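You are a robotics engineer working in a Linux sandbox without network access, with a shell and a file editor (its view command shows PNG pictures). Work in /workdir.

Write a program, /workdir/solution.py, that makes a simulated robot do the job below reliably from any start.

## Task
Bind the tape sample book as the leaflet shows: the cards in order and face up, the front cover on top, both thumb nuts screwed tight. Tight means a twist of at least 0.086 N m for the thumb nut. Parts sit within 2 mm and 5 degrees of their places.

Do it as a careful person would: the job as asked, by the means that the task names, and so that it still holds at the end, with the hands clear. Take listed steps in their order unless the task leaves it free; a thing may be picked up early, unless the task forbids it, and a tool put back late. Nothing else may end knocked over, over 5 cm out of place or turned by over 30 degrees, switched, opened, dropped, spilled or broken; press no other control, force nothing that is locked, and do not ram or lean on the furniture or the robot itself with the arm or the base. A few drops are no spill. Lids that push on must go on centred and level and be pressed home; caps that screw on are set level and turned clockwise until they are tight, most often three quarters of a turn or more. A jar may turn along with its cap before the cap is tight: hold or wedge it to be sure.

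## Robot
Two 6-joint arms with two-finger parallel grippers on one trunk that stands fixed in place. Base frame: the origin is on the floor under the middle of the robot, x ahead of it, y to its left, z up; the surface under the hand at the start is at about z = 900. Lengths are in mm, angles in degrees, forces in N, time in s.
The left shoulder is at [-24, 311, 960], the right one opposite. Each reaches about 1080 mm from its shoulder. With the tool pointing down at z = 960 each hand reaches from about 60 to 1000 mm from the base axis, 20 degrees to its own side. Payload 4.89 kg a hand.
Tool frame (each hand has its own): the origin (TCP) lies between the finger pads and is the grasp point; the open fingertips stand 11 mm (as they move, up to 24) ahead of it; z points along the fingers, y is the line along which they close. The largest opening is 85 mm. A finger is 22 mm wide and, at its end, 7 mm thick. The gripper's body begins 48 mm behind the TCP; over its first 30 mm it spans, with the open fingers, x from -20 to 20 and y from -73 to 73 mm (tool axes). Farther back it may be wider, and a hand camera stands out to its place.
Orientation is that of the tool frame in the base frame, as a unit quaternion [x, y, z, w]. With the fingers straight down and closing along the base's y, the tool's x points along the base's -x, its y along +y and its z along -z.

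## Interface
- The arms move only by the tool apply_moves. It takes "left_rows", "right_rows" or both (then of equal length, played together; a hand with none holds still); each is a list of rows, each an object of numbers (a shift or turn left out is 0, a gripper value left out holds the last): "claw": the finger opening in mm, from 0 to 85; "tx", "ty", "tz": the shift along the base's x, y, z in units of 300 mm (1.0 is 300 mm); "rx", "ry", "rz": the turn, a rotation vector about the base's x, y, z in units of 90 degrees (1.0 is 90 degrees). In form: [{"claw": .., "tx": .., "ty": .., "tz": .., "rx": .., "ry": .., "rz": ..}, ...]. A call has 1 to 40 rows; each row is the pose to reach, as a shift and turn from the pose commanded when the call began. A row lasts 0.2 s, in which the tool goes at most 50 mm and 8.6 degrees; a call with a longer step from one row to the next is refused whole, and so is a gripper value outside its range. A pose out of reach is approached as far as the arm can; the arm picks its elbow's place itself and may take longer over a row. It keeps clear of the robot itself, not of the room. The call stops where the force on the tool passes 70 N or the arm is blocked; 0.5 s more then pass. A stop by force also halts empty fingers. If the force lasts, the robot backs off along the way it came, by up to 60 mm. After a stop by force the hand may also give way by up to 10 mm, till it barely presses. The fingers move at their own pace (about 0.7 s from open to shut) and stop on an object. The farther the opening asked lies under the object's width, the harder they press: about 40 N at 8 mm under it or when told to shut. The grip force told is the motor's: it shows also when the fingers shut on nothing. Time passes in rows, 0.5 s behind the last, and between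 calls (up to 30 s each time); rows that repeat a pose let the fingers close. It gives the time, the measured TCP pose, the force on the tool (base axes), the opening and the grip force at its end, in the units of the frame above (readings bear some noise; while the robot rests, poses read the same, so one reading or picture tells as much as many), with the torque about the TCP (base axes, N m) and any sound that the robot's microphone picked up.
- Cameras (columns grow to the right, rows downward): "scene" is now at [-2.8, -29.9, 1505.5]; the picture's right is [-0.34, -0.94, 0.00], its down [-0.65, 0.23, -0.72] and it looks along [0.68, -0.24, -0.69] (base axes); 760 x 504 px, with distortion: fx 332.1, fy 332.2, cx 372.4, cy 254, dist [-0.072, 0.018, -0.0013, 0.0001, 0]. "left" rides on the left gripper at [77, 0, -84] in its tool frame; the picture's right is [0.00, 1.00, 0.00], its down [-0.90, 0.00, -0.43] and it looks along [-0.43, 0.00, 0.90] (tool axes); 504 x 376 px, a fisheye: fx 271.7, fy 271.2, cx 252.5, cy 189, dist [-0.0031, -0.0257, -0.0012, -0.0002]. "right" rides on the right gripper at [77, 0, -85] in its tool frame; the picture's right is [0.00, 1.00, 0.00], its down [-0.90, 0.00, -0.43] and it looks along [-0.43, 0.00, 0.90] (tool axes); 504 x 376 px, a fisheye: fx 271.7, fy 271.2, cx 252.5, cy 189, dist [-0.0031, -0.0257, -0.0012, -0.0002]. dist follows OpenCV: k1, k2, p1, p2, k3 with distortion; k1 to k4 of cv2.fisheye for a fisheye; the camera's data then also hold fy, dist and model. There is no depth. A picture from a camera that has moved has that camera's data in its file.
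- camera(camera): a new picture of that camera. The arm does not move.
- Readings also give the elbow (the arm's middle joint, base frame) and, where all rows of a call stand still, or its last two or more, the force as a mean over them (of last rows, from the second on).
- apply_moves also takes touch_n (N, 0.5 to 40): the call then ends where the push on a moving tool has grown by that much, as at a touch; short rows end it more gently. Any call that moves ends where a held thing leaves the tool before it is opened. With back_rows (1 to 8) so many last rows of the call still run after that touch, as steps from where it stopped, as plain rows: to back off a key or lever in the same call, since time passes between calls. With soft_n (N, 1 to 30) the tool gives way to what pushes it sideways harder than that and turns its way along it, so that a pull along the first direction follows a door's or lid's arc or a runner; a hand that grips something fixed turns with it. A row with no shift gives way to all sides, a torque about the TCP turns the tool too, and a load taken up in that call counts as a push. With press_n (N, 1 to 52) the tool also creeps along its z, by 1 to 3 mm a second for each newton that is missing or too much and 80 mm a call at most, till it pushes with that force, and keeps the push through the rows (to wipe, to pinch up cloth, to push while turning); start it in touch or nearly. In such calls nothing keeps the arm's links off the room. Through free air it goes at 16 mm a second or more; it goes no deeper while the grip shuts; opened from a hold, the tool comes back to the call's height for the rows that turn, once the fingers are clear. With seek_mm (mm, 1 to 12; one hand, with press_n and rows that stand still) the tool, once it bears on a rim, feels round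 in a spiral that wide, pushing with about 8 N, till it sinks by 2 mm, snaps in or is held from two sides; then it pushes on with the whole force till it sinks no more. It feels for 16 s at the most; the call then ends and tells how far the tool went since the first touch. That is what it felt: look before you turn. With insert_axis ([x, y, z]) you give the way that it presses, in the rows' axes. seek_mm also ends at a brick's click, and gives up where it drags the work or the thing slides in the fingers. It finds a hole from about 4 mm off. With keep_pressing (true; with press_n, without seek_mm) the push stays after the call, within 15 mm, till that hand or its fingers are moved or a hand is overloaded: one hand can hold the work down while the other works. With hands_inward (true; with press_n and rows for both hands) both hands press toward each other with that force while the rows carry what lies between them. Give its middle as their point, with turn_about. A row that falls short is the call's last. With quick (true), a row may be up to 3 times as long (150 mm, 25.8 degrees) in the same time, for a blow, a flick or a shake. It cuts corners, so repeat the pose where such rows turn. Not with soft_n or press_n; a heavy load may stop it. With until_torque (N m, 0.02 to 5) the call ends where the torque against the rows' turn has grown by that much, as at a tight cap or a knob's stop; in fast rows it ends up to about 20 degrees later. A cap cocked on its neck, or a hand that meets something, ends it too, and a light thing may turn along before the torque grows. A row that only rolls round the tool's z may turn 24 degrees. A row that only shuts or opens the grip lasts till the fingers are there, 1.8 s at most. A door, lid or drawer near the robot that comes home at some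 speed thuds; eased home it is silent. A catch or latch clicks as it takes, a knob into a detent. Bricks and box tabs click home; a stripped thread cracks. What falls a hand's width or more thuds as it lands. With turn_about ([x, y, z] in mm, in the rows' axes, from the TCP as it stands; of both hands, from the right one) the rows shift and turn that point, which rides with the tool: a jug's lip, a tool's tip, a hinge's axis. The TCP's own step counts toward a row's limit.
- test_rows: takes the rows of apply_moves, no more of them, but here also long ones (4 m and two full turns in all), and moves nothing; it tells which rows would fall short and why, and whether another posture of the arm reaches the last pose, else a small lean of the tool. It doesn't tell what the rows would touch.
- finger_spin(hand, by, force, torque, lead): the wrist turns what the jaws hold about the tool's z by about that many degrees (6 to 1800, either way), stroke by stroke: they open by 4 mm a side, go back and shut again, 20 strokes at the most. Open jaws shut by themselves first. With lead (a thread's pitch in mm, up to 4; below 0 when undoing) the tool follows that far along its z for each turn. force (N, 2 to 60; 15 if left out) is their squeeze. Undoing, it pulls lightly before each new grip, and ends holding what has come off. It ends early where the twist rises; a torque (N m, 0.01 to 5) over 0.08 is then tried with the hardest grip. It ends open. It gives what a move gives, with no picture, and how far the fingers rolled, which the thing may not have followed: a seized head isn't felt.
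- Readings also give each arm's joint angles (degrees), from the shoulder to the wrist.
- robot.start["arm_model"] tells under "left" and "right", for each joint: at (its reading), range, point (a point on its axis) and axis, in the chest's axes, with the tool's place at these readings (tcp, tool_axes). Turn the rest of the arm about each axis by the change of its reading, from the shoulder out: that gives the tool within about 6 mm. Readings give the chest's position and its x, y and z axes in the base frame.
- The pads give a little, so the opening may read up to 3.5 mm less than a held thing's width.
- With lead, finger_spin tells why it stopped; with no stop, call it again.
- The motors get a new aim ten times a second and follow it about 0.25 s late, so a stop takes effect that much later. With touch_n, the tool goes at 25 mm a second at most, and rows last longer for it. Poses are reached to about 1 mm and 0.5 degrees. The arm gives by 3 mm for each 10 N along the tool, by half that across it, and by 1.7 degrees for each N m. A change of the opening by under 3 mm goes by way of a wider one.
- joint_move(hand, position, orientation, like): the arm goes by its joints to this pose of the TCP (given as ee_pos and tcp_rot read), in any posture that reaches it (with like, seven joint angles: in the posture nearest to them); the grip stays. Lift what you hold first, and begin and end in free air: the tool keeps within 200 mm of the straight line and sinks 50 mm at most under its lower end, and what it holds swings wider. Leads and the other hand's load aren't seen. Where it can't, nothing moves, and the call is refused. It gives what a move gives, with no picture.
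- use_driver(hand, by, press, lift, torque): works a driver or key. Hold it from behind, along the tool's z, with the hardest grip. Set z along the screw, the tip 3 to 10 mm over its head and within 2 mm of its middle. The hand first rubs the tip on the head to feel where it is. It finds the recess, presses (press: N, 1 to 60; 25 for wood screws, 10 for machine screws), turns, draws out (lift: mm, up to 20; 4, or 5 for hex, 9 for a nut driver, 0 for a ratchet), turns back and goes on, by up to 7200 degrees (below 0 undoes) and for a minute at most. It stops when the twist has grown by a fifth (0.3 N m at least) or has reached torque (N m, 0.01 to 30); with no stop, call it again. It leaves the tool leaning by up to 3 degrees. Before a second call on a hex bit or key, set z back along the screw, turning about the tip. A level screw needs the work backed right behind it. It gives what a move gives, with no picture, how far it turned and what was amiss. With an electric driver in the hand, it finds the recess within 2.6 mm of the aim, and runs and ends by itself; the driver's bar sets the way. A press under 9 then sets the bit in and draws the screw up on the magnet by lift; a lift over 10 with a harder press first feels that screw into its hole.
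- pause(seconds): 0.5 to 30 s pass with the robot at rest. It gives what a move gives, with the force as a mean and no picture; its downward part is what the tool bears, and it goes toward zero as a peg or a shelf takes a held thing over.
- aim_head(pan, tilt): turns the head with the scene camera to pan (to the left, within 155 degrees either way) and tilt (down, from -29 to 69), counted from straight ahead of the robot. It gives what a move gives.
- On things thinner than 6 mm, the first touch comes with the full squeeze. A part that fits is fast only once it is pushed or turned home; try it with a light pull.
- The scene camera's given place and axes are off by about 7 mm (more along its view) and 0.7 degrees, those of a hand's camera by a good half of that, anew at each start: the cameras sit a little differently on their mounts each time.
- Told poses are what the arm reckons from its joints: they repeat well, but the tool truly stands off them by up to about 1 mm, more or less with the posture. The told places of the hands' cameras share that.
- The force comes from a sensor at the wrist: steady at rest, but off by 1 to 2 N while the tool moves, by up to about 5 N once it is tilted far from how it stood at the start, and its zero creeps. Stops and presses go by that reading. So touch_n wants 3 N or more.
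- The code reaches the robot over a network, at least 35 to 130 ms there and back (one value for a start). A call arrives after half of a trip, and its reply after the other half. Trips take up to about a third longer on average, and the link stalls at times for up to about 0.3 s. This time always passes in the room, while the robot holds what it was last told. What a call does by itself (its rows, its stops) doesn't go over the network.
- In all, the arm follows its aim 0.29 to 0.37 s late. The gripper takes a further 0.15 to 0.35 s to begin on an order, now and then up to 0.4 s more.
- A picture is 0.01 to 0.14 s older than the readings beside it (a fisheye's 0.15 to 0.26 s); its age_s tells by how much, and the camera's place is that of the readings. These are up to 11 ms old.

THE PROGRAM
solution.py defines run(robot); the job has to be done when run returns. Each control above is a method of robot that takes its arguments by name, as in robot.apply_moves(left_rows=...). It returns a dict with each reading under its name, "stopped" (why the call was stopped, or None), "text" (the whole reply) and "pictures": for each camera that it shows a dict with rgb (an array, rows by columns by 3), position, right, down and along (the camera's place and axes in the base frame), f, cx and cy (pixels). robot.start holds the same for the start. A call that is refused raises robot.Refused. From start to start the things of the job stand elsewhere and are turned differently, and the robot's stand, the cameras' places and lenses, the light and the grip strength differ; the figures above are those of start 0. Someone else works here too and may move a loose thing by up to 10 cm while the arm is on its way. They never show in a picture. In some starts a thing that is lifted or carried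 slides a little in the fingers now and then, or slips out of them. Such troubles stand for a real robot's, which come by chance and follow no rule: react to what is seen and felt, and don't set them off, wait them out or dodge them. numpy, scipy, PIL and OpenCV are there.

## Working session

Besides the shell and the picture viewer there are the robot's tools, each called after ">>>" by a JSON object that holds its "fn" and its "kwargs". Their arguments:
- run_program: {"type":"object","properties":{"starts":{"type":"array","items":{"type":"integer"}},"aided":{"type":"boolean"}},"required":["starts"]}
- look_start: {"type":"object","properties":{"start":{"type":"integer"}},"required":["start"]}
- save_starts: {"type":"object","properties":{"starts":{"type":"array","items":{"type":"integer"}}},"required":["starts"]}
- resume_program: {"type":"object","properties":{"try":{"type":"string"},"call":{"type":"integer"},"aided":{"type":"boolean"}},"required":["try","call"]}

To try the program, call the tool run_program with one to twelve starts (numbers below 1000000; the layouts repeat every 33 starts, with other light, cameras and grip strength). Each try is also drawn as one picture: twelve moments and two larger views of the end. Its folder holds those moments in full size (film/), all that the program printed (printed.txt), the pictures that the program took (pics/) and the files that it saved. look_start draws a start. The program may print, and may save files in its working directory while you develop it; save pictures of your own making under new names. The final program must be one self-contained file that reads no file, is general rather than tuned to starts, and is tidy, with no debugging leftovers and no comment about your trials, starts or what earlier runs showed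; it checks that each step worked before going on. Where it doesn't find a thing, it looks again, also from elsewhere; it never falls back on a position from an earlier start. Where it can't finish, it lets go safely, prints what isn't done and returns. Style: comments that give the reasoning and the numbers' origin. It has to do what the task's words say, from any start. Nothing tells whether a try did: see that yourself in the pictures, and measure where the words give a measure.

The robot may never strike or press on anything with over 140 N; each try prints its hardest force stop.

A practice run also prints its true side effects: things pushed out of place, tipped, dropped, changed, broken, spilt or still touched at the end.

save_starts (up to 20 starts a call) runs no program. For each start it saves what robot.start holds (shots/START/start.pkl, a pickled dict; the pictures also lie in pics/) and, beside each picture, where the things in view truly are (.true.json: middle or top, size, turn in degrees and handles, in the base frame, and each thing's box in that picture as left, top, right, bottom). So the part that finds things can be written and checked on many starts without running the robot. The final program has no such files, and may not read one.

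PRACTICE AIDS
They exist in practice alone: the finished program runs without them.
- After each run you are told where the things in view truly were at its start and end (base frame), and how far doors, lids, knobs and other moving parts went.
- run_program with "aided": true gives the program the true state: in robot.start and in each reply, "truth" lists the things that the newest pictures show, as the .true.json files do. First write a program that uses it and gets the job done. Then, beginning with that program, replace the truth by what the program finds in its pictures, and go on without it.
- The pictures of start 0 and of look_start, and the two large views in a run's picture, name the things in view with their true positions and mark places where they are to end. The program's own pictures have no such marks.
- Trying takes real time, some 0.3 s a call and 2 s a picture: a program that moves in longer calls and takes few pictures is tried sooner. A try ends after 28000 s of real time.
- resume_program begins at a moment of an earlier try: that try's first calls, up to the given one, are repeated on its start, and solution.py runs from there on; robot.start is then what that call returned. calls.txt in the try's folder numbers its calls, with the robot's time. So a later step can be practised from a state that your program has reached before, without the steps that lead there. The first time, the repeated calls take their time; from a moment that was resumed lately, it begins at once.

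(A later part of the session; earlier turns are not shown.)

```bash
cd /workdir && ls && wc -l src/*.py
```

```text
dev
lay.py
pics
runs
shots
solution.py
src
start0
  103 src/10_parts.py
  442 src/20_vision.py
  188 src/30_arm.py
   96 src/50_job.py
  829 total
```

```bash
cd /workdir && cat src/10_parts.py && cat src/20_vision.py
```

```text
import copy
import itertools

import cv2
import numpy as np
from scipy.optimize import least_squares
from scipy.spatial.transform import Rotation

# --------------------------------------------------------------------------
# The parts. Sizes (mm) are measured in rectified pictures of the hand camera.
# A sheet (card or cover) has its frame in the middle of its top face: x along
# it, y towards the spine (the edge with the holes), z up.
# --------------------------------------------------------------------------
CARDS = ("red", "orange", "yellow", "green", "blue", "purple", "pink")  # leaflet, steps 2 to 8
ORDER = ("back",) + CARDS + ("front",)                                  # steps 1 to 9
HALF_LENGTH, HALF_WIDTH = 75.0, 26.0
THICK = {name: 3.0 if name in CARDS else 4.0 for name in ORDER}
TAB_X = {name: 19.5 * (i - 3) for i, name in enumerate(CARDS)}          # index tabs on the fore-edge
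TAB_HALF, TAB_OUT = 8.0, 7.0
POSTS = np.array([[-50.0, 17.0, 0.0], [50.0, 17.0, 0.0]])               # the holes lie there too
TABLE_Z = 900.0
POST_TOP = TABLE_Z + 37.0
RAIL_TOP = TABLE_Z + 14.0
RAIL_INNER = 47.0                                                       # from a resting card's middle
NUT_RADIUS, NUT_HEIGHT, NUT_COLLAR = 8.6, 12.0, 3.5                     # the knurled head sits on a collar
# Height of each sheet's top face in the finished book.
LEVEL = dict(zip(ORDER, TABLE_Z + np.cumsum([THICK[name] for name in ORDER])))


# --------------------------------------------------------------------------
# Poses are 4 x 4 matrices in the base frame.
# --------------------------------------------------------------------------
def pose(position=(0.0, 0.0, 0.0), axes=np.eye(3)):
    matrix = np.eye(4)
    matrix[:3, :3], matrix[:3, 3] = axes, position
    return matrix


def turn(axis, degrees):
    return Rotation.from_euler(axis, degrees, degrees=True).as_matrix()


def rotvec(axes):
    return Rotation.from_matrix(axes).as_rotvec(degrees=True)


def nudge(values):
    """The pose for a shift (three values, mm) and a rotation vector (three values, degrees)."""
    return pose(values[:3], cv2.Rodrigues(np.radians(values[3:6]))[0])


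def shifted(frame, x=0.0, y=0.0, z=0.0):
    return pose((x, y, z)) @ frame


def at_height(frame, z):
    return shifted(frame, z=z - frame[2, 3])


def lying(x, y, z, yaw):
    return pose((x, y, z), turn("z", yaw))


def place(frame, points):
    return np.asarray(points, float) @ frame[:3, :3].T + frame[:3, 3]


def inverse(frame):
    return np.linalg.inv(frame)


def yaw_of(frame):
    return np.degrees(np.arctan2(frame[1, 0], frame[0, 0]))


def tilt_of(frame):
    return np.degrees(np.arccos(np.clip(frame[2, 2], -1.0, 1.0)))


def levelled(frame, z):
    return lying(frame[0, 3], frame[1, 3], z, yaw_of(frame))


def wrap(degrees):
    return (degrees + 180.0) % 360.0 - 180.0


def grid(xs, ys, z=0.0):
    x, y = np.meshgrid(xs, ys)
    return np.stack([x, y, np.full(x.shape, float(z))], axis=-1)


def hole_gap(one, other):
    """How far the worse pair of holes of two sheets lies apart, seen from above."""
    return np.linalg.norm((place(one, POSTS) - place(other, POSTS))[:, :2], axis=1).max()


def finger_reach(opening):
    """How far the fingertips stand ahead of the TCP. They swing on 57 mm links, from
    11 mm when open to 24 mm when shut."""
    return -32.5 + np.sqrt(57.0 ** 2 - (opening / 2.0 - 5.5) ** 2)


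# --------------------------------------------------------------------------
# Pictures
# --------------------------------------------------------------------------
# Colours as (log R/G, log B/G) less the same of the table's wood. Taken so, they
# stay within about 0.1 whatever the light, the shadows and the colour cast.
HUES = {"wood": (0.0, 0.0), "grey": (-0.25, 0.50), "red": (0.80, 0.38), "orange": (0.38, -0.23),
        "yellow": (0.0, -0.58), "green": (-0.75, -0.19), "purple": (0.13, 1.08),
        "pink": (0.31, 0.59), "blue": (-0.51, 0.99), "navy": (-0.39, 0.77)}
HUE_SPREAD = 0.13
# Both covers and the blue card count as one colour; their print tells them apart.
BLUISH = ("back", "front", "blue")


def tone_table(strength):
    """The camera squeezes highlights, which pales them; this table undoes that."""
    value = np.arange(256) / 255.0
    linear = np.where(value < 0.04045, value / 12.92, ((value + 0.055) / 1.055) ** 2.4)
    return ((linear / (1.0 - strength * linear) + 0.004) ** (1 / 2.2)).astype(np.float32)


# At 0.7 shade scales all channels alike; at 0.4 the blur of an edge is even on both sides.
HUE_TONE, EDGE_TONE = tone_table(0.7), tone_table(0.4)


def sample(image, pixels):
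    pixels = pixels.astype(np.float32)
    rows = pixels.reshape(-1, pixels.shape[-2], 2)
    values = cv2.remap(image, rows[..., 0], rows[..., 1], cv2.INTER_LINEAR)
    return values.reshape(pixels.shape[:-1] + image.shape[2:])


class Optics:
    """What all pictures of the hand camera share: the error of its told place (shift, turn)
    and lens (focal length and bend in percent, centre in pixels), and the wood's hue."""

    def __init__(self):
        self.error = np.zeros(10)
        self.wood = None


class View:
    """One picture of the hand camera, with the tool's pose and opening at that moment."""

    def __init__(self, picture, tool, opening, optics):
        axes = np.array([picture["right"], picture["down"], picture["along"]], float).T
        # The picture's own position stands about 1 mm off the TCP's readings, which the moves
        # go by. So the camera is placed from the TCP, at its told mount (camera axes here).
        self.told = pose(tool[:3, 3] + axes @ (0.0, -33.2, -109.1), Rotation.from_matrix(axes).as_matrix())
        self.focal = np.array([picture["f"], picture["fy"]], float)
        self.centre = np.array([picture["cx"], picture["cy"]], float)
        self.dist = np.array(picture["dist"], float)
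        self.tool, self.opening, self.optics = tool, opening, optics
        rgb = np.asarray(picture["rgb"], np.uint8)
        self.smooth, self.mixing = (cv2.GaussianBlur(tone[rgb], (0, 0), 0.7) for tone in (HUE_TONE, EDGE_TONE))
        logs = np.log(self.smooth)
        self.raw_hue = logs[..., [0, 2]] - logs[..., [1]]
        self.free = self._free_of_hand()
        self._chances = None

    def eye(self):
        return (self.told @ nudge(self.optics.error))[:3, 3]

    def project(self, points, error=None):
        """Pixels of points in the base frame, by OpenCV's fisheye model."""
        error = self.optics.error if error is None else error
        camera = self.told @ nudge(error)
        seen = (points - camera[:3, 3]) @ camera[:3, :3]
        radius = np.hypot(seen[..., 0], seen[..., 1]) + 1e-9
        angle = np.arctan2(radius, seen[..., 2])
        square, k = angle ** 2, self.dist
        bent = angle * (1 + square * (k[0] + error[7] / 100 + square * (k[1] + square * (k[2] + square * k[3]))))
        focal = self.focal * (1 + error[6] / 100)
        return seen[..., :2] * (bent / radius)[..., None] * focal + self.centre + error[8:10]

    def _free_of_hand(self):
        """1 where the picture shows the room, 0 on the gripper and outside the lens circle."""
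        height, width = self.smooth.shape[:2]
        free = np.zeros((height, width), np.uint8)
        cv2.circle(free, tuple(int(c) for c in self.centre), 262, 1, -1)
        free[:2], free[-2:], free[:, :2], free[:, -2:] = 0, 0, 0, 0
        half, tip = self.opening / 2, finger_reach(self.opening)
        # Each part is the hull of its sections (half size in x, y from, y to, z), tool axes.
        parts = [[(10, y, y + 10, -48), (24, y, y + 10, -80)] for y in range(-40, 40, 10)]
        for side in (-1, 1):
            knuckle = (14, side * (half - 1), side * (half + 32), tip - 42)
            parts.append([(11, side * half, side * (half + 8), tip), (11, side * half, side * (half + 14), tip - 38)])
            parts.append([knuckle, (20, side * (half - 1), side * (half + 8), tip - 46), (20, side * 11, side * 50, -56)])
        hand = np.zeros_like(free)
        for sections in parts:
            corners = [(sign * x, y, z) for x, *ys, z in sections for y in ys for sign in (-1, 1)]
            pixels = self.project(place(self.tool, corners)).round().astype(np.int32)
            cv2.fillConvexPoly(hand, cv2.convexHull(pixels), 1)
        free[cv2.dilate(hand, np.ones((11, 11), np.uint8)) > 0] = 0
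        return free.astype(np.float32)

    def without(self, rim):
        """This view, less what the points of rim enclose (a thing in the hand)."""
        hidden = np.zeros(self.free.shape, np.uint8)
        cv2.fillConvexPoly(hidden, cv2.convexHull(self.project(rim).round().astype(np.int32)), 1)
        other = copy.copy(self)
        other.free = self.free * (cv2.dilate(hidden, np.ones((9, 9), np.uint8)) == 0)
        return other

    def shows(self, points):
        return sample(self.free, self.project(points)) > 0.99

    def hue(self):
        return self.raw_hue - self.optics.wood

    def chance(self, colour):
        """For each pixel, how likely it has this colour (or that of this sheet)."""
        if self._chances is None:
            hue = self.hue()
            cost = np.stack([((hue - h) ** 2).sum(-1) for h in HUES.values()]) / (2 * HUE_SPREAD ** 2)
            odds = np.exp(cost.min(0) - cost)
            self._chances = dict(zip(HUES, (odds / odds.sum(0)).astype(np.float32)))
            self._chances["bluish"] = self._chances["blue"] + self._chances["navy"]
        return self._chances["bluish" if colour in BLUISH else colour]


def wood_hue(views):
    """The table fills most of the pictures, so its hue is the commonest warm, bright one."""
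    hues = []
    for view in views:
        level = view.smooth[..., 1]
        bright = (view.free > 0) & (level > np.median(level[view.free > 0]))
        hues.append(view.raw_hue[bright & (view.raw_hue[..., 1] < -0.2)][::5])
    hues = np.concatenate(hues)
    mode = np.median(hues, axis=0)
    for radius in (0.3, 0.2, 0.12, 0.12):
        mode = np.median(hues[np.linalg.norm(hues - mode, axis=1) < radius], axis=0)
    return mode


def from_above(views, layer, points):
    """layer(view) drawn onto a level grid of points and averaged over the views.
    Also tells where any view saw the grid."""
    total, weight = np.zeros(points.shape[:2], np.float32), np.zeros(points.shape[:2], np.float32)
    for view in views:
        pixels = view.project(points)
        ray = view.eye() - points
        steepness = np.clip(ray[..., 2] / np.linalg.norm(ray, axis=-1), 0, 1)
        share = (sample(view.free, pixels) * steepness ** 4).astype(np.float32)
        total += share * sample(layer(view), pixels)
        weight += share
    return total / np.maximum(weight, 1e-4), weight > 0.01


# --------------------------------------------------------------------------
# Finding sheets: a template gives the rough place, the outline the exact one.
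# --------------------------------------------------------------------------
def rough_sheets(views, name, window, z, count):
    """The best few places for a sheet of this colour at height z, within
    window = (x from, x to, y from, y to). The spine's side is still open."""
    step, rim = 2.5, 90.0
    xs, ys = np.arange(window[0] - rim, window[1] + rim, step), np.arange(window[2] - rim, window[3] + rim, step)
    colour, _ = from_above(views, lambda view: view.chance(name), grid(xs, ys, z))
    cell = grid(np.arange(-rim, rim + 1, step), np.arange(-rim, rim + 1, step))
    best, best_yaw = np.full(colour.shape, -1.0, np.float32), np.zeros(colour.shape)
    for yaw in np.arange(0.0, 180.0, 5.0):
        local = np.abs(cell @ turn("z", yaw))
        outside = np.maximum(local[..., 0] - HALF_LENGTH, local[..., 1] - HALF_WIDTH)
        # The print pales the middle of a sheet, so its border counts most.
        inner = np.where(outside < -7, 0.3, 1.0) * (outside < 0)
        around = (outside > 2) & (outside < 10)
        score = cv2.filter2D(colour, -1, (inner / inner.sum() - around / around.sum()).astype(np.float32))
        best_yaw[score > best] = yaw
        best = np.maximum(best, score)
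    margin = int(rim / step)
    best[:margin], best[-margin:], best[:, :margin], best[:, -margin:] = -1, -1, -1, -1
    found = []
    while len(found) < count and best.max() > 0.15:
        row, column = np.unravel_index(best.argmax(), best.shape)
        found.append(lying(xs[column], ys[row], z, best_yaw[row, column]))
        cv2.circle(best, (int(column), int(row)), int(40 / step), -1.0, -1)
    return found


def outline(name):
    """Points on a sheet's top edge and their outward normals, clear of corners and tab."""
    points = []
    for x in np.arange(-69.0, 70.0, 3.0):
        points.append((x, HALF_WIDTH, 0, 0, 1, 0))
        if abs(x - TAB_X.get(name, 999)) > TAB_HALF + 3:
            points.append((x, -HALF_WIDTH, 0, 0, -1, 0))
    for y, side in itertools.product(np.arange(-21.0, 22.0, 2.0), (-1, 1)):
        points.append((side * HALF_LENGTH, y, 0, side, 0, 0))
    points = np.array(points, float)
    return points[:, :3], points[:, 3:]


class Edges:
    """Where one view shows the outline of a sheet that lies about at frame (within reach mm)."""

    def __init__(self, view, name, frame, reach):
        points, normals = outline(name)
        pixels = view.project(place(frame, points))
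        along = view.project(place(frame, points + np.cross(normals, (0, 0, 1)))) - pixels
        along /= np.linalg.norm(along, axis=1, keepdims=True)
        across = along[:, ::-1] * (1, -1)
        scale = ((view.project(place(frame, points + normals)) - pixels) * across).sum(1)
        across *= np.sign(scale)[:, None]
        # A side face in view is a dimmer strip of the same colour. It moves the edge
        # outward by about a third of its width and makes it less sure.
        side = np.maximum(((view.project(place(frame, points - (0, 0, THICK[name]))) - pixels) * across).sum(1), 0)
        points[side > 0, 2] = -THICK[name] / 3
        pixels += across * side[:, None] / 3

        def profile(image, offsets):
            lines = pixels[:, None] + offsets[..., None] * across[:, None]
            return sum(sample(image, lines + shift * along[:, None]) for shift in (-1, 0, 1)) / 3

        # First, to a pixel or so: where the sheet's colour ends.
        limit = np.maximum(np.abs(scale) * reach, 2.0)
        offsets = np.arange(-np.ceil(limit.max()), np.ceil(limit.max()) + 0.1, 0.5)
        inside, outside = (sum(profile(view.chance(name), offsets + sign * d) for d in (1, 2, 3)) / 3 for sign in (-1, 1))
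        step = np.where(np.abs(offsets) <= limit[:, None], inside - outside, 0)
        rough = offsets[step.argmax(1)][:, None]
        near = np.arange(-4.0, 4.1, 0.5)
        self.visible = int((profile(view.free, near[None]) > 0.99).all(1).sum())
        found = (step.max(1) > 0.3) & (profile(view.free, rough + near) > 0.99).all(1)

        # Then exactly: mix the channels so that what lies beyond the edge cancels, lit or
        # shaded. What is left is the sheet alone, and its steepest fall is the edge.
        light = profile(view.mixing, rough + near).astype(float)
        own, beyond = light[:, near <= -2.5].mean(1), light[:, near >= 2]
        clutter = np.einsum("nsi,nsj->nij", beyond, beyond) / beyond.shape[1]
        clutter += (0.05 * np.linalg.norm(own, axis=1) + 0.003)[:, None, None] ** 2 * np.eye(3)
        mix = np.linalg.solve(clutter, own[..., None])[..., 0]
        sheet = np.einsum("nsi,ni->ns", light, mix) / ((own * mix).sum(1, keepdims=True) + 1e-9)
        fall = sheet[:, :-2] - sheet[:, 2:]
        best = fall[:, 2:-2].argmax(1) + 2
        left, middle, right = (fall[np.arange(len(fall)), best + i] for i in (-1, 0, 1))
        found &= (middle >= np.maximum(left, right)) & (middle > 0.12)
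        offset = rough[:, 0] + near[best + 1] + 0.25 * (left - right) / np.minimum(left - 2 * middle + right, -1e-9)
        self.view, self.points, self.normals, self.across = view, points[found], normals[found], across[found]
        self.pixels = (pixels + offset[:, None] * across)[found]
        self.trust = 1 / np.hypot(1.0, 0.7 * side[found])

    def misses(self, frame, swell, error=None):
        """Pixels by which the outline of a sheet at frame misses these edges, weighted by
        trust. Blur makes a sheet look larger or smaller all round, by swell pixels."""
        miss = self.view.project(place(frame, self.points), error) - self.pixels
        return ((miss * self.across).sum(1) + swell) * self.trust


class Fit:
    """A sheet's pose fitted to its outline in some views. slack tells how far its height (mm)
    and tilt (degrees) may be expected to differ from the guess, reach how far off the guess is."""

    def __init__(self, views, name, guess, slack=(10.0, 8.0), reach=5.0):
        self.name, self.frame = name, guess
        spread = np.array([30.0, 30.0, slack[0], slack[1], slack[1], 15.0, 0.15])
        values = np.zeros(7)
        for search in (reach, reach * 0.6, reach * 0.3, 1.0):
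            self.edges = [Edges(view, name, self.frame, search) for view in views]
            soft = max(0.4, search / 3)

            def residuals(v):
                miss = np.concatenate([edges.misses(guess @ nudge(v), v[6]) for edges in self.edges])
                # Cauchy's loss keeps false edges from pulling; half a pixel is the noise.
                return np.r_[np.sign(miss) * soft * np.sqrt(np.log1p((miss / soft) ** 2)) / 0.5, v / spread]

            values = least_squares(residuals, values, max_nfev=15).x
            self.frame = guess @ nudge(values)
        close = [np.abs(edges.misses(self.frame, values[6])) < 1.0 for edges in self.edges]
        normals = np.concatenate([edges.normals[c] for edges, c in zip(self.edges, close)])
        self.share = len(normals) / max(1, sum(edges.visible for edges in self.edges))
        self.sides = [int((normals @ n > 0.5).sum()) for n in ((1, 0, 0), (-1, 0, 0), (0, 1, 0), (0, -1, 0))]
        # Most of what is in view must agree, and all four sides must have a say.
        self.good = self.share > 0.55 and min(self.sides) >= 4


def print_contrast(views, frame, xs):
    """How much paler a sheet is near its fore-edge than near its spine, over these xs. The
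    print lies off the middle, so this is above zero only for the right face, rightly turned."""
    steps = []
    for view in views:
        palest = np.log(view.smooth.min(axis=2))
        fore, spine = (place(frame, grid(xs, side * np.arange(12.0, 19.0, 2.0))) for side in (-1, 1))
        step = sample(palest, view.project(fore)).mean(0) - sample(palest, view.project(spine)).mean(0)
        steps.extend(step[view.shows(fore).all(0) & view.shows(spine).all(0)])
    return float(np.median(steps)) if len(steps) >= 4 else 0.0


def post_evidence(views, frame):
    """The share of the posts' length that differs from what lies beside it in the picture."""
    hits = []
    for view, foot in itertools.product(views, place(frame, POSTS)):
        axis = np.array([(foot[0], foot[1], z) for z in np.arange(TABLE_Z + 8, POST_TOP, 2.0)])
        aside = np.cross(foot - view.eye(), (0, 0, 1))
        aside *= 5.5 / (np.linalg.norm(aside) + 1e-9)
        middle, left, right = (np.log(sample(view.smooth, view.project(axis + s * aside))) for s in (0, -1, 1))
        odd = np.minimum(np.linalg.norm(middle - left, axis=1), np.linalg.norm(middle - right, axis=1))
        hits.extend(odd[view.shows(axis)] > 0.2)
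    return float(np.mean(hits)) if hits else 0.0


HALF_TURN = pose(axes=turn("z", 180))


def identify(views, name, frame):
    """frame turned so that its y points to the spine, if the sheet there is this one, face up."""
    middle, ends = np.arange(-35.0, 36.0, 2.5), np.r_[-66.0:-53.0:2.0, 54.0:67.0:2.0]
    pale = print_contrast(views, frame, middle)
    if name == "back":
        posts = [post_evidence(views, side) for side in (frame, frame @ HALF_TURN)]
        if abs(pale) > 0.1 or abs(posts[0] - posts[1]) < 0.15:
            return None
        return frame if posts[0] > posts[1] else frame @ HALF_TURN
    if abs(pale) < 0.06:
        return None
    frame = frame if pale > 0 else frame @ HALF_TURN
    if name in BLUISH:
        # The front cover's label leaves its ends bare; a card's print runs all along.
        labelled = print_contrast(views, frame, ends) < 0.3 * abs(pale)
        if labelled != (name == "front"):
            return None
    return frame


def find_sheet(views, name, window, heights):
    """The fit of this sheet within window, lying face up at about one of the heights, or None."""
    for z in heights:
        for guess in rough_sheets(views, name, window, z, 4 if name in BLUISH else 2):
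            # The view that shows most of the sheet, and most steeply, is the one to trust.
            rim = place(guess, outline(name)[0])
            ranked = sorted(views, key=lambda v: np.linalg.norm(v.eye() - guess[:3, 3]) / (v.shows(rim).mean() + 0.01) ** 3)
            for view in ranked[:2]:
                fit = Fit([view], name, guess, reach=7.0)
                frame = identify([view], name, fit.frame) if fit.good else None
                if frame is not None:
                    fit = Fit([view], name, frame, reach=2.0)
                    if fit.good:
                        return fit
    return None


def calibrate(optics, views, sheets):
    """Sets the camera's error from views of sheets (name: rough pose) that lie still and level.
    Turning the hand between views shows where the camera sits about the tool's axis; the
    sheets' known size and height give the rest. Returns the mean miss in pixels."""
    sightings = []
    for (name, frame), view in itertools.product(sheets.items(), views):
        if view.shows(place(frame, outline(name)[0])).mean() > 0.7:
            fit = Fit([view], name, frame, slack=(4.0, 1.0), reach=9.0)
            if fit.good:
                sightings.append((list(sheets).index(name), fit.edges[0]))
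    frames = list(sheets.values())
    # Expected errors: the mount's as told, the lens's a guess. Each sheet may shift and turn.
    spread = np.r_[4, 4, 4, 0.4, 0.4, 0.4, 0.4, 0.2, 1, 1, np.tile([20, 20, 0.2, 5, 0.5], len(frames))]

    def misses(values):
        moved = [(f @ lying(*v[:4]), v[4]) for f, v in zip(frames, values[10:].reshape(-1, 5))]
        return np.concatenate([edges.misses(*moved[i], values[:10]) for i, edges in sightings])

    if len(sightings) < 4:
        return np.inf
    values = np.r_[optics.error, np.zeros(5 * len(frames))]
    for soft in (3.0, 0.5):
        # Neighbouring edge points err together, so they count as if their noise were 2 pixels.
        values = least_squares(lambda v: np.r_[misses(v), 2.0 * v / spread], values, loss="soft_l1", f_scale=soft,
                               x_scale=spread, max_nfev=25).x
    optics.error = values[:10]
    return float(np.abs(misses(values)).mean())


def find_leaflet(views, window):
    """The line (y, x from, x to) on which the leaflet stands to the right of the parts, or None.
    Its white lower margin is the first long run of paper met from the left."""
    step = 4.0
    xs, ys = np.arange(window[0], window[1], step), np.arange(window[3], window[2] - 150, -step)
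    paper, _ = from_above(views, lambda view: view.chance("grey"), grid(xs, ys, TABLE_Z))
    # It may stand a few degrees askew, so look through a band 24 mm deep.
    paper = cv2.dilate((paper > 0.6).astype(np.uint8), np.ones((6, 5), np.uint8), anchor=(2, 0))
    for y, row in zip(ys, paper):
        runs = np.flatnonzero(np.diff(np.r_[0, row, 0])).reshape(-1, 2)
        for first, last in runs:
            if (last - first) * step > 350:
                return y - 12.0, xs[first], xs[last - 1]
    return None



# --------------------------------------------------------------------------
# Finding nuts. A nut's frame lies in the middle of its underside, z up.
# --------------------------------------------------------------------------
def brass(view):
    """Brass is a deeper yellow than the wood, by 0.2 to 0.6 on this scale."""
    hue = view.hue()
    return (0.5 * hue[..., 0] - hue[..., 1]).astype(np.float32)


def rough_nuts(views, window):
    """Places within window where a disc of a nut's size stands out, the clearest first."""
    step = 1.5
    points = grid(np.arange(window[0], window[1], step), np.arange(window[2], window[3], step), TABLE_Z + 9.0)
    # A glare turns the top white, so any hue counts that is not the wood's.
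    odd, _ = from_above(views, lambda view: np.clip(np.abs(brass(view)) / 0.3, 0, 1), points)
    radius = np.linalg.norm(grid(np.arange(-21.0, 22.0, step), np.arange(-21.0, 22.0, step)), axis=-1)
    disc, ring = radius < NUT_RADIUS - 2, (radius > NUT_RADIUS + 5) & (radius < NUT_RADIUS + 11)
    score = cv2.filter2D(odd, -1, (disc / disc.sum() - ring / ring.sum()).astype(np.float32))
    found = []
    while len(found) < 30 and score.max() > 0.25:
        row, column = np.unravel_index(score.argmax(), score.shape)
        found.append(lying(*points[row, column, :2], TABLE_Z, 0.0))
        cv2.circle(score, (int(column), int(row)), int(16 / step), -1.0, -1)
    return found


class NutFit:
    """A nut's place fitted to its silhouette in one view. Its height and tilt stay as guessed."""

    def __init__(self, view, guess, reach=5.0):
        angles = np.radians(np.arange(0.0, 360.0, 6.0))
        normals = np.column_stack([np.cos(angles), np.sin(angles)])
        rims = np.vstack([np.column_stack([NUT_RADIUS * normals, np.full(len(angles), z)]) for z in (NUT_COLLAR, NUT_HEIGHT)])
        image, self.frame = brass(view), guess
        for search in (reach, reach / 2, 1.2, 1.2):
            # The silhouette's point for each direction in the picture is the farthest of both rims.
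            pixels = view.project(place(self.frame, rims))
            pixels = pixels[(normals @ pixels.T).argmax(1)]
            middle, *moved = view.project(place(self.frame, (0, 0, NUT_HEIGHT / 2)) + np.array([(0, 0, 0), (1, 0, 0), (0, 1, 0)]))
            per_mm = (np.array(moved) - middle).T
            limit = search * np.linalg.norm(per_mm, axis=0).mean()
            offsets = np.arange(-limit, limit + 0.01, 0.25)

            def profile(layer, shift):
                return sample(layer, pixels[:, None] + (offsets + shift)[:, None] * normals[:, None])

            fall = profile(image, -1.0) + profile(image, -2.0) - profile(image, 1.0) - profile(image, 2.0)
            shown = sample(view.free, pixels[None])[0] > 0.99
            fall *= profile(view.free, 2.0) > 0.99
            offset, found = offsets[fall.argmax(1)], shown & (fall.max(1) > 0.12)
            # Unknowns: the shift in x and y, and the swell by blur (pixels, hardly one).
            rows = np.column_stack([normals @ per_mm, np.ones(len(normals))])
            values = least_squares(lambda v: np.r_[(rows @ v - offset)[found], v * (0.02, 0.02, 3.0)], np.zeros(3),
                                   loss="cauchy", f_scale=max(0.6, limit / 4)).x
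            self.frame = shifted(self.frame, *values[:2])
        agree = found & (np.abs(rows @ values - offset) < 1.2)
        self.share = agree.sum() / max(shown.sum(), 1)
        self.good = agree.sum() >= 12 and self.share > 0.6
```

```bash
cd /workdir && cat src/30_arm.py && cat src/50_job.py
```

```text
# --------------------------------------------------------------------------
# The right arm, which does all the work
# --------------------------------------------------------------------------
DOWN = np.diag([-1.0, 1.0, -1.0])      # fingers down, camera on the robot's side
# From robot.start["arm_model"]: the base joint's place, the wrist's offset to the left of the
# arm's plane, upper arm plus forearm, and the two wrist links.
ARM_BASE = np.array([60.0, -420.0, 960.0])
WRIST_OFFSET, ARM_LENGTH, WRIST_LINK, TOOL_LENGTH = 134.0, 817.0, 100.0, 242.0
ROLL_LIMIT = 175.0
# The shoulder's housing hangs level with the table top. With the base joint turned right by
# 30 degrees it meets the edge of a table that stands as near as the robot's stand allows.
BASE_LIMIT = -28.0
# The fingertips travel at this height: over the posts with their nuts, and no higher.
TRAVEL_Z = POST_TOP + 14.0


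class Trouble(Exception):
    """A step did not work; the message says which."""


def posture(tool):
    """For a tool pose: the base joint, the roll joint, the distance from the shoulder to the
    end of the forearm, and that end's place."""
    wrist = tool[:3, 3] - TOOL_LENGTH * tool[:3, 2]
    dx, dy = wrist[:2] - ARM_BASE[:2]
    base = np.arctan2(dy, dx) - np.arcsin(min(1.0, WRIST_OFFSET / np.hypot(dx, dy)))
    left = np.array([-np.sin(base), np.cos(base), 0.0])
    link = np.cross(left, tool[:3, 2])
    link /= np.linalg.norm(link)
    forearm = wrist + WRIST_LINK * link - WRIST_OFFSET * left
    roll = np.arctan2(np.cross(link, tool[:3, 0]) @ tool[:3, 2], link @ tool[:3, 0])
    return np.degrees(base), np.degrees(roll), np.linalg.norm(forearm - ARM_BASE), forearm


def way(start, goal, step=40.0, swing=7.5):
    """Poses from start to goal, at most step mm and swing degrees apart, easing in and out.
    The roll goes the way that the wrist's stops allow, which may be the long one."""
    cross = np.cross(start[:3, 2], goal[:3, 2])
    lean = cross * np.arcsin(min(1.0, np.linalg.norm(cross))) / (np.linalg.norm(cross) + 1e-12)
    roll = yaw_of((cv2.Rodrigues(lean)[0] @ start[:3, :3]).T @ goal[:3, :3])
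    (base0, roll0, *_), (base1, roll1, *_) = posture(start), posture(goal)
    by_joints = (roll1 - base1) - (roll0 - base0)
    roll = by_joints + wrap(roll - by_joints)
    shift = goal[:3, 3] - start[:3, 3]
    count = max(np.linalg.norm(shift) / step, np.hypot(np.degrees(np.linalg.norm(lean)), roll) / swing)
    strides = np.ones(max(1, int(np.ceil(count))))
    if len(strides) > 1:
        strides = np.r_[0.5, strides[1:], 0.5]
    return [pose(start[:3, 3] + t * shift, cv2.Rodrigues(t * lean)[0] @ start[:3, :3] @ turn("z", t * roll))
            for t in np.cumsum(strides) / strides.sum()]


class Hand:
    """The right hand: where it is, where it may go, and its moves."""

    def __init__(self, robot):
        self.robot, self.optics = robot, Optics()
        self.leaflet = None
        self._note(robot.start)

    def _note(self, reply):
        self.reply = reply
        self.tool = pose(reply["right_ee_pos"], Rotation.from_quat(reply["right_tcp_rot"]).as_matrix())
        self.opening = reply["right_grip_width"]
        return reply

    def look(self):
        picture = self.robot.camera(camera="right")["pictures"]["right"]
        return View(picture, self.tool, self.opening, self.optics)

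    def can_be(self, tool, spare=1.0):
        """Whether the arm reaches tool clear of its limits, the table's edge and the leaflet.
        Plans ask for more to spare than the moves that carry them out."""
        base, roll, stretch, forearm = posture(tool)
        if base < BASE_LIMIT - 1 + spare or abs(roll) > ROLL_LIMIT - 1 - 2 * spare or stretch > ARM_LENGTH - 4 - 6 * spare:
            return False
        if self.leaflet is None:
            return True
        # Balls around the camera, knuckles, gripper body, wrist and the forearm's end, against
        # the leaflet's face, which leans back by 36 degrees.
        balls = place(tool, [(77, 0, -85), (0, 55, -35), (0, -55, -35), (0, 0, -100), (0, 0, -TOOL_LENGTH)])
        balls, radii = np.vstack([balls, forearm]), np.array([28.0, 20.0, 20.0, 45.0, 55.0, 70.0])
        y, x_from, x_to = self.leaflet
        before = 0.81 * (balls[:, 1] - y) + 0.59 * (balls[:, 2] - TABLE_Z)
        beside = np.maximum(0, np.maximum(x_from - balls[:, 0], balls[:, 0] - x_to))
        return bool((np.hypot(np.maximum(before, 0), beside) > radii + 3 * spare).all())

    def play(self, frames, claw=None, **options):
        """Runs through these tool poses. Returns why it stopped early, or None."""
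        start = self.tool
        # 20 rows turn by 150 degrees at most, so no rotation vector wraps round.
        for first in range(0, len(frames), 20):
            rows = []
            for frame in frames[first:first + 20]:
                values = np.r_[(frame[:3, 3] - start[:3, 3]) / 300, rotvec(frame[:3, :3] @ start[:3, :3].T) / 90]
                rows.append(dict(zip(("tx", "ty", "tz", "rx", "ry", "rz"), values.tolist())))
                if claw is not None:
                    rows[-1]["claw"] = float(claw)
            stopped = self._note(self.robot.apply_moves(right_rows=rows, **options))["stopped"]
            if stopped:
                return stopped
            start = frame
        return None

    def move(self, goal, claw=None, step=40.0, swing=7.5, rest=1, **options):
        """A straight move. It rests at the end, since pictures are a quarter of a second old."""
        return self.play(way(self.tool, goal, step, swing) + [goal] * rest, claw, **options)

    def rise(self, by, step=15.0, **options):
        return self.move(shifted(self.tool, z=by), step=step, rest=0, **options)

    def set_claw(self, opening):
        self.play([self.tool] * 2, opening)

    def tip_z(self, tool=None):
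        """The height of the fingers' lowest corner; half a finger's width is 11 mm."""
        tool = self.tool if tool is None else tool
        return (tool[2, 3] + finger_reach(self.opening) * tool[2, 2]
                - 11.0 * abs(tool[2, 0]) - (self.opening / 2 + 7.0) * abs(tool[2, 1]))

    def travel(self, goal, claw=None, step=40.0):
        """Up to the travel height, across, and down to goal. A large turn is made well to the
        left of the leaflet, and as far left as the shoulder needs."""
        def raised(tool):
            return shifted(tool, z=max(0.0, TRAVEL_Z - self.tip_z(tool)))

        start, end = raised(self.tool), raised(goal)
        routes = [[start, end]] if np.linalg.norm(rotvec(start[:3, :3].T @ end[:3, :3])) < 25 else []
        height = max(start[2, 3], end[2, 3]) + 5
        for near, left in itertools.product((end, start), (0.0, 60.0, 120.0, 180.0)):
            y = near[1, 3] if self.leaflet is None else max(near[1, 3], self.leaflet[0] + 110.0)
            hub = (np.clip(near[0, 3], 450.0, 750.0), y + left, height)
            routes.append([start, pose(hub, start[:3, :3]), pose(hub, end[:3, :3]), end])
        for route in routes:
            stops = [self.tool] + route + [goal]
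            legs = [way(a, b, step) for a, b in zip(stops, stops[1:]) if not np.allclose(a, b, atol=1e-6)]
            frames = [frame for leg in legs for frame in leg + leg[-1:]] + [goal]
            rolls = [posture(frame)[1] for frame in [self.tool] + frames]
            if all(self.can_be(frame, spare=0.0) for frame in frames) and np.abs(np.diff(rolls)).max() < 90:
                return self.play(frames, claw)
        raise Trouble("no clear way for the arm")

    def park_left_arm(self):
        """The left hand starts over the work; it moves to its own side, keeping its height."""
        x, y, _ = self.robot.start["left_ee_pos"]
        shift = np.array([350.0 - x, 330.0 - y])
        count = int(np.linalg.norm(shift) / 40) + 1
        rows = [{"tx": float(tx), "ty": float(ty)} for tx, ty in np.outer(np.arange(1, count + 1) / count, shift / 300)]
        self._note(self.robot.apply_moves(left_rows=rows))


# --------------------------------------------------------------------------
# Grips on a sheet: the fingers take it by its long edges.
# --------------------------------------------------------------------------
class Grip:
    """flip tells at which end the camera is, pitch (degrees) how the hand leans along the sheet,
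    along (mm) where the pads hold it, depth (mm) how far they reach below its top face."""

    def __init__(self, name, flip, pitch, along, depth):
        self.pitch, self.along, self.depth = pitch, along, depth
        axes = turn("y", pitch) @ turn("z", 0 if flip else 180) @ DOWN
        # A leaning pad crosses the sheet's edge with one corner; lower is that corner's side.
        lower, slope, sunk = np.sign(pitch) or 1.0, np.tan(np.radians(abs(pitch))), depth - THICK[name] / 2
        behind = min(sunk / (slope + 1e-9), 22.0 * np.cos(np.radians(pitch)))
        self.half = (behind + sunk * slope) / 2
        corner = np.array([along + lower * (self.half - sunk * slope), 0.0, -depth])
        # The pad must clear the index tab or bear squarely on it.
        from_tab = abs(along - TAB_X.get(name, 999))
        self.on_tab = from_tab <= max(self.half - 5.0, 3.0)
        self.sound = self.on_tab or from_tab >= TAB_HALF + self.half + 3.0
        self.width = 2 * HALF_WIDTH + TAB_OUT * self.on_tab
        corner[1] = -TAB_OUT / 2 * self.on_tab
        tip = corner - lower * 11.0 * turn("y", pitch)[:, 0]
        self.tool = pose(tip - finger_reach(self.width - 2) * axes[:, 2], axes)      # in the sheet's frame
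        self.cost = abs(pitch) + abs(along) / 3 + 3 * self.on_tab + 2 * flip


def grips(name, frame):
    """All sound grips on a sheet that lies at frame, the plainest first."""
    found = []
    for flip, pitch, along in itertools.product((0, 1), np.arange(-36.0, 37.0, 3.0), np.arange(-30.0, 31.0, 3.0)):
        room = place(frame, (along, 0, 0))[2] - HALF_WIDTH * abs(frame[2, 1]) - TABLE_Z - 0.5
        grip = Grip(name, flip, pitch, along, min(THICK[name] + 3.0 + abs(pitch) / 12, max(room, 2.5)))
        if grip.sound and abs(along) + grip.half + 5.0 < RAIL_INNER and grip.half > 5.0:
            found.append(grip)
    return sorted(found, key=lambda grip: grip.cost)


# --------------------------------------------------------------------------
# The job
# --------------------------------------------------------------------------
# The part of the table that the right arm can work on (x from, x to, y from, y to).
WORK_AREA = (220.0, 1060.0, -640.0, -20.0)
# The sheets travel with their top face at this height, the fingertips 6 to 10 mm under it.
CARRY_Z = TRAVEL_Z + 10.0


class Binder:
    def __init__(self, robot):
        self.hand = Hand(robot)
        self.loose = {}            # where each unbound sheet was last seen
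        self.top = "back"          # the book's uppermost sheet ...
        self.book = None           # ... and its pose

    # ---- looking ---------------------------------------------------------
    def survey(self, y=-300.0):
        """Four pictures along the table from 315 mm above it; each covers about 280 mm."""
        hand, views = self.hand, []
        for x, lean in ((360, 0), (520, 0), (680, 0), (820, -10)):
            hand.travel(pose((x, y, 1130), turn("y", lean) @ DOWN), claw=85)
            views.append(hand.look())
        return views

    def prepare(self):
        hand = self.hand
        hand.park_left_arm()
        hand.move(at_height(hand.tool, max(hand.tool[2, 3], 1200.0)))
        hand.move(pose((420, -300, 1200), DOWN))
        views = self.survey()
        hand.optics.wood = wood_hue(views)
        hand.leaflet = find_leaflet(views, WORK_AREA)
        for name in ORDER:
            z = LEVEL["back"] if name == "back" else RAIL_TOP + THICK[name]
            fit = find_sheet(views, name, WORK_AREA, [z])
            self.loose[name] = levelled(fit.frame, z)
        x, y = self.loose["back"][:2, 3]
        for yaw in (0, -90, 90):
            hand.travel(pose((x, y, 1020), turn("z", yaw) @ DOWN))
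            views.append(hand.look())
        print("cal", calibrate(hand.optics, views, self.loose), hand.optics.error.round(2), hand.leaflet)
        for name in ORDER:
            self.loose[name] = levelled(Fit(views, name, self.loose[name], slack=(0.5, 0.3), reach=7).frame, self.loose[name][2, 3])
        self.book = self.loose.pop("back")

    def choose_grip(self, name, frame, goal):
        for grip in grips(name, frame):
            needed = [frame, at_height(frame, CARRY_Z), goal, at_height(goal, CARRY_Z)]
            if all(self.hand.can_be(f @ grip.tool) for f in needed):
                return grip
        return None

    def bind(self, name):
        hand = self.hand
        grip = self.choose_grip(name, self.loose[name], self.book)
        hand.travel(at_height(self.book, LEVEL[self.top] + 20) @ grip.tool, claw=85)
        fit = Fit([hand.look()], self.top, self.book, slack=(2, 1))
        print(name, "grip", grip.pitch, grip.along, grip.on_tab, "book", show(fit))
        self.book = levelled(fit.frame, LEVEL[self.top])
        hand.travel(at_height(self.loose[name], CARRY_Z) @ grip.tool, claw=85)
        fit = Fit([hand.look()], name, self.loose[name], slack=(2, 1))
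        print("  card", show(fit))
        frame = levelled(fit.frame, self.loose[name][2, 3])
        hand.move(shifted(frame @ grip.tool, z=15), claw=grip.width + 16)
        print("  down", hand.move(frame @ grip.tool, step=3, touch_n=4))
        hand.set_claw(grip.width - 8)
        print("  width", hand.opening, hand.reply["right_finger_force"], hand.reply["right_ft_force"])
        held = inverse(hand.tool) @ frame
        print("  carry", hand.travel(at_height(self.book, CARRY_Z) @ inverse(held), step=30))
        goal = at_height(self.book, POST_TOP + THICK[name] + 4)
        for i in range(4):
            fit = Fit([hand.look()], name, hand.tool @ held, slack=(3, 3), reach=4)
            held = inverse(hand.tool) @ fit.frame
            print("  held", show(fit), "gap %.2f" % hole_gap(fit.frame, goal), held[:3, 3].round(2))
            if i and hole_gap(fit.frame, goal) < 0.3:
                break
            hand.move(goal @ inverse(held), step=8)
        print("  in", hand.move(shifted(hand.tool, z=-9), step=1, touch_n=3, rest=0), hand.reply["right_ft_force"], hand.tip_z())
        print("  on", hand.move(shifted(hand.tool, z=LEVEL[self.top] + 1.2 - hand.tip_z()), step=2.5, touch_n=3, rest=0),
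              hand.reply["right_ft_force"], hand.tip_z())
        hand.set_claw(grip.width + 14)
        self.top, self.book = name, at_height(self.book, LEVEL[name])


def show(fit):
    return "%s yaw %.2f tilt %.2f share %.2f %s" % (fit.frame[:3, 3].round(2), yaw_of(fit.frame), tilt_of(fit.frame), fit.share, fit.sides)


def run(robot):
    job = Binder(robot)
    job.prepare()
    for name in ORDER[1:]:
        job.bind(name)
    job.hand.travel(at_height(job.book, 960) @ Grip("front", 0, 0, 0, 6).tool, claw=85)
    job.hand.look()
```

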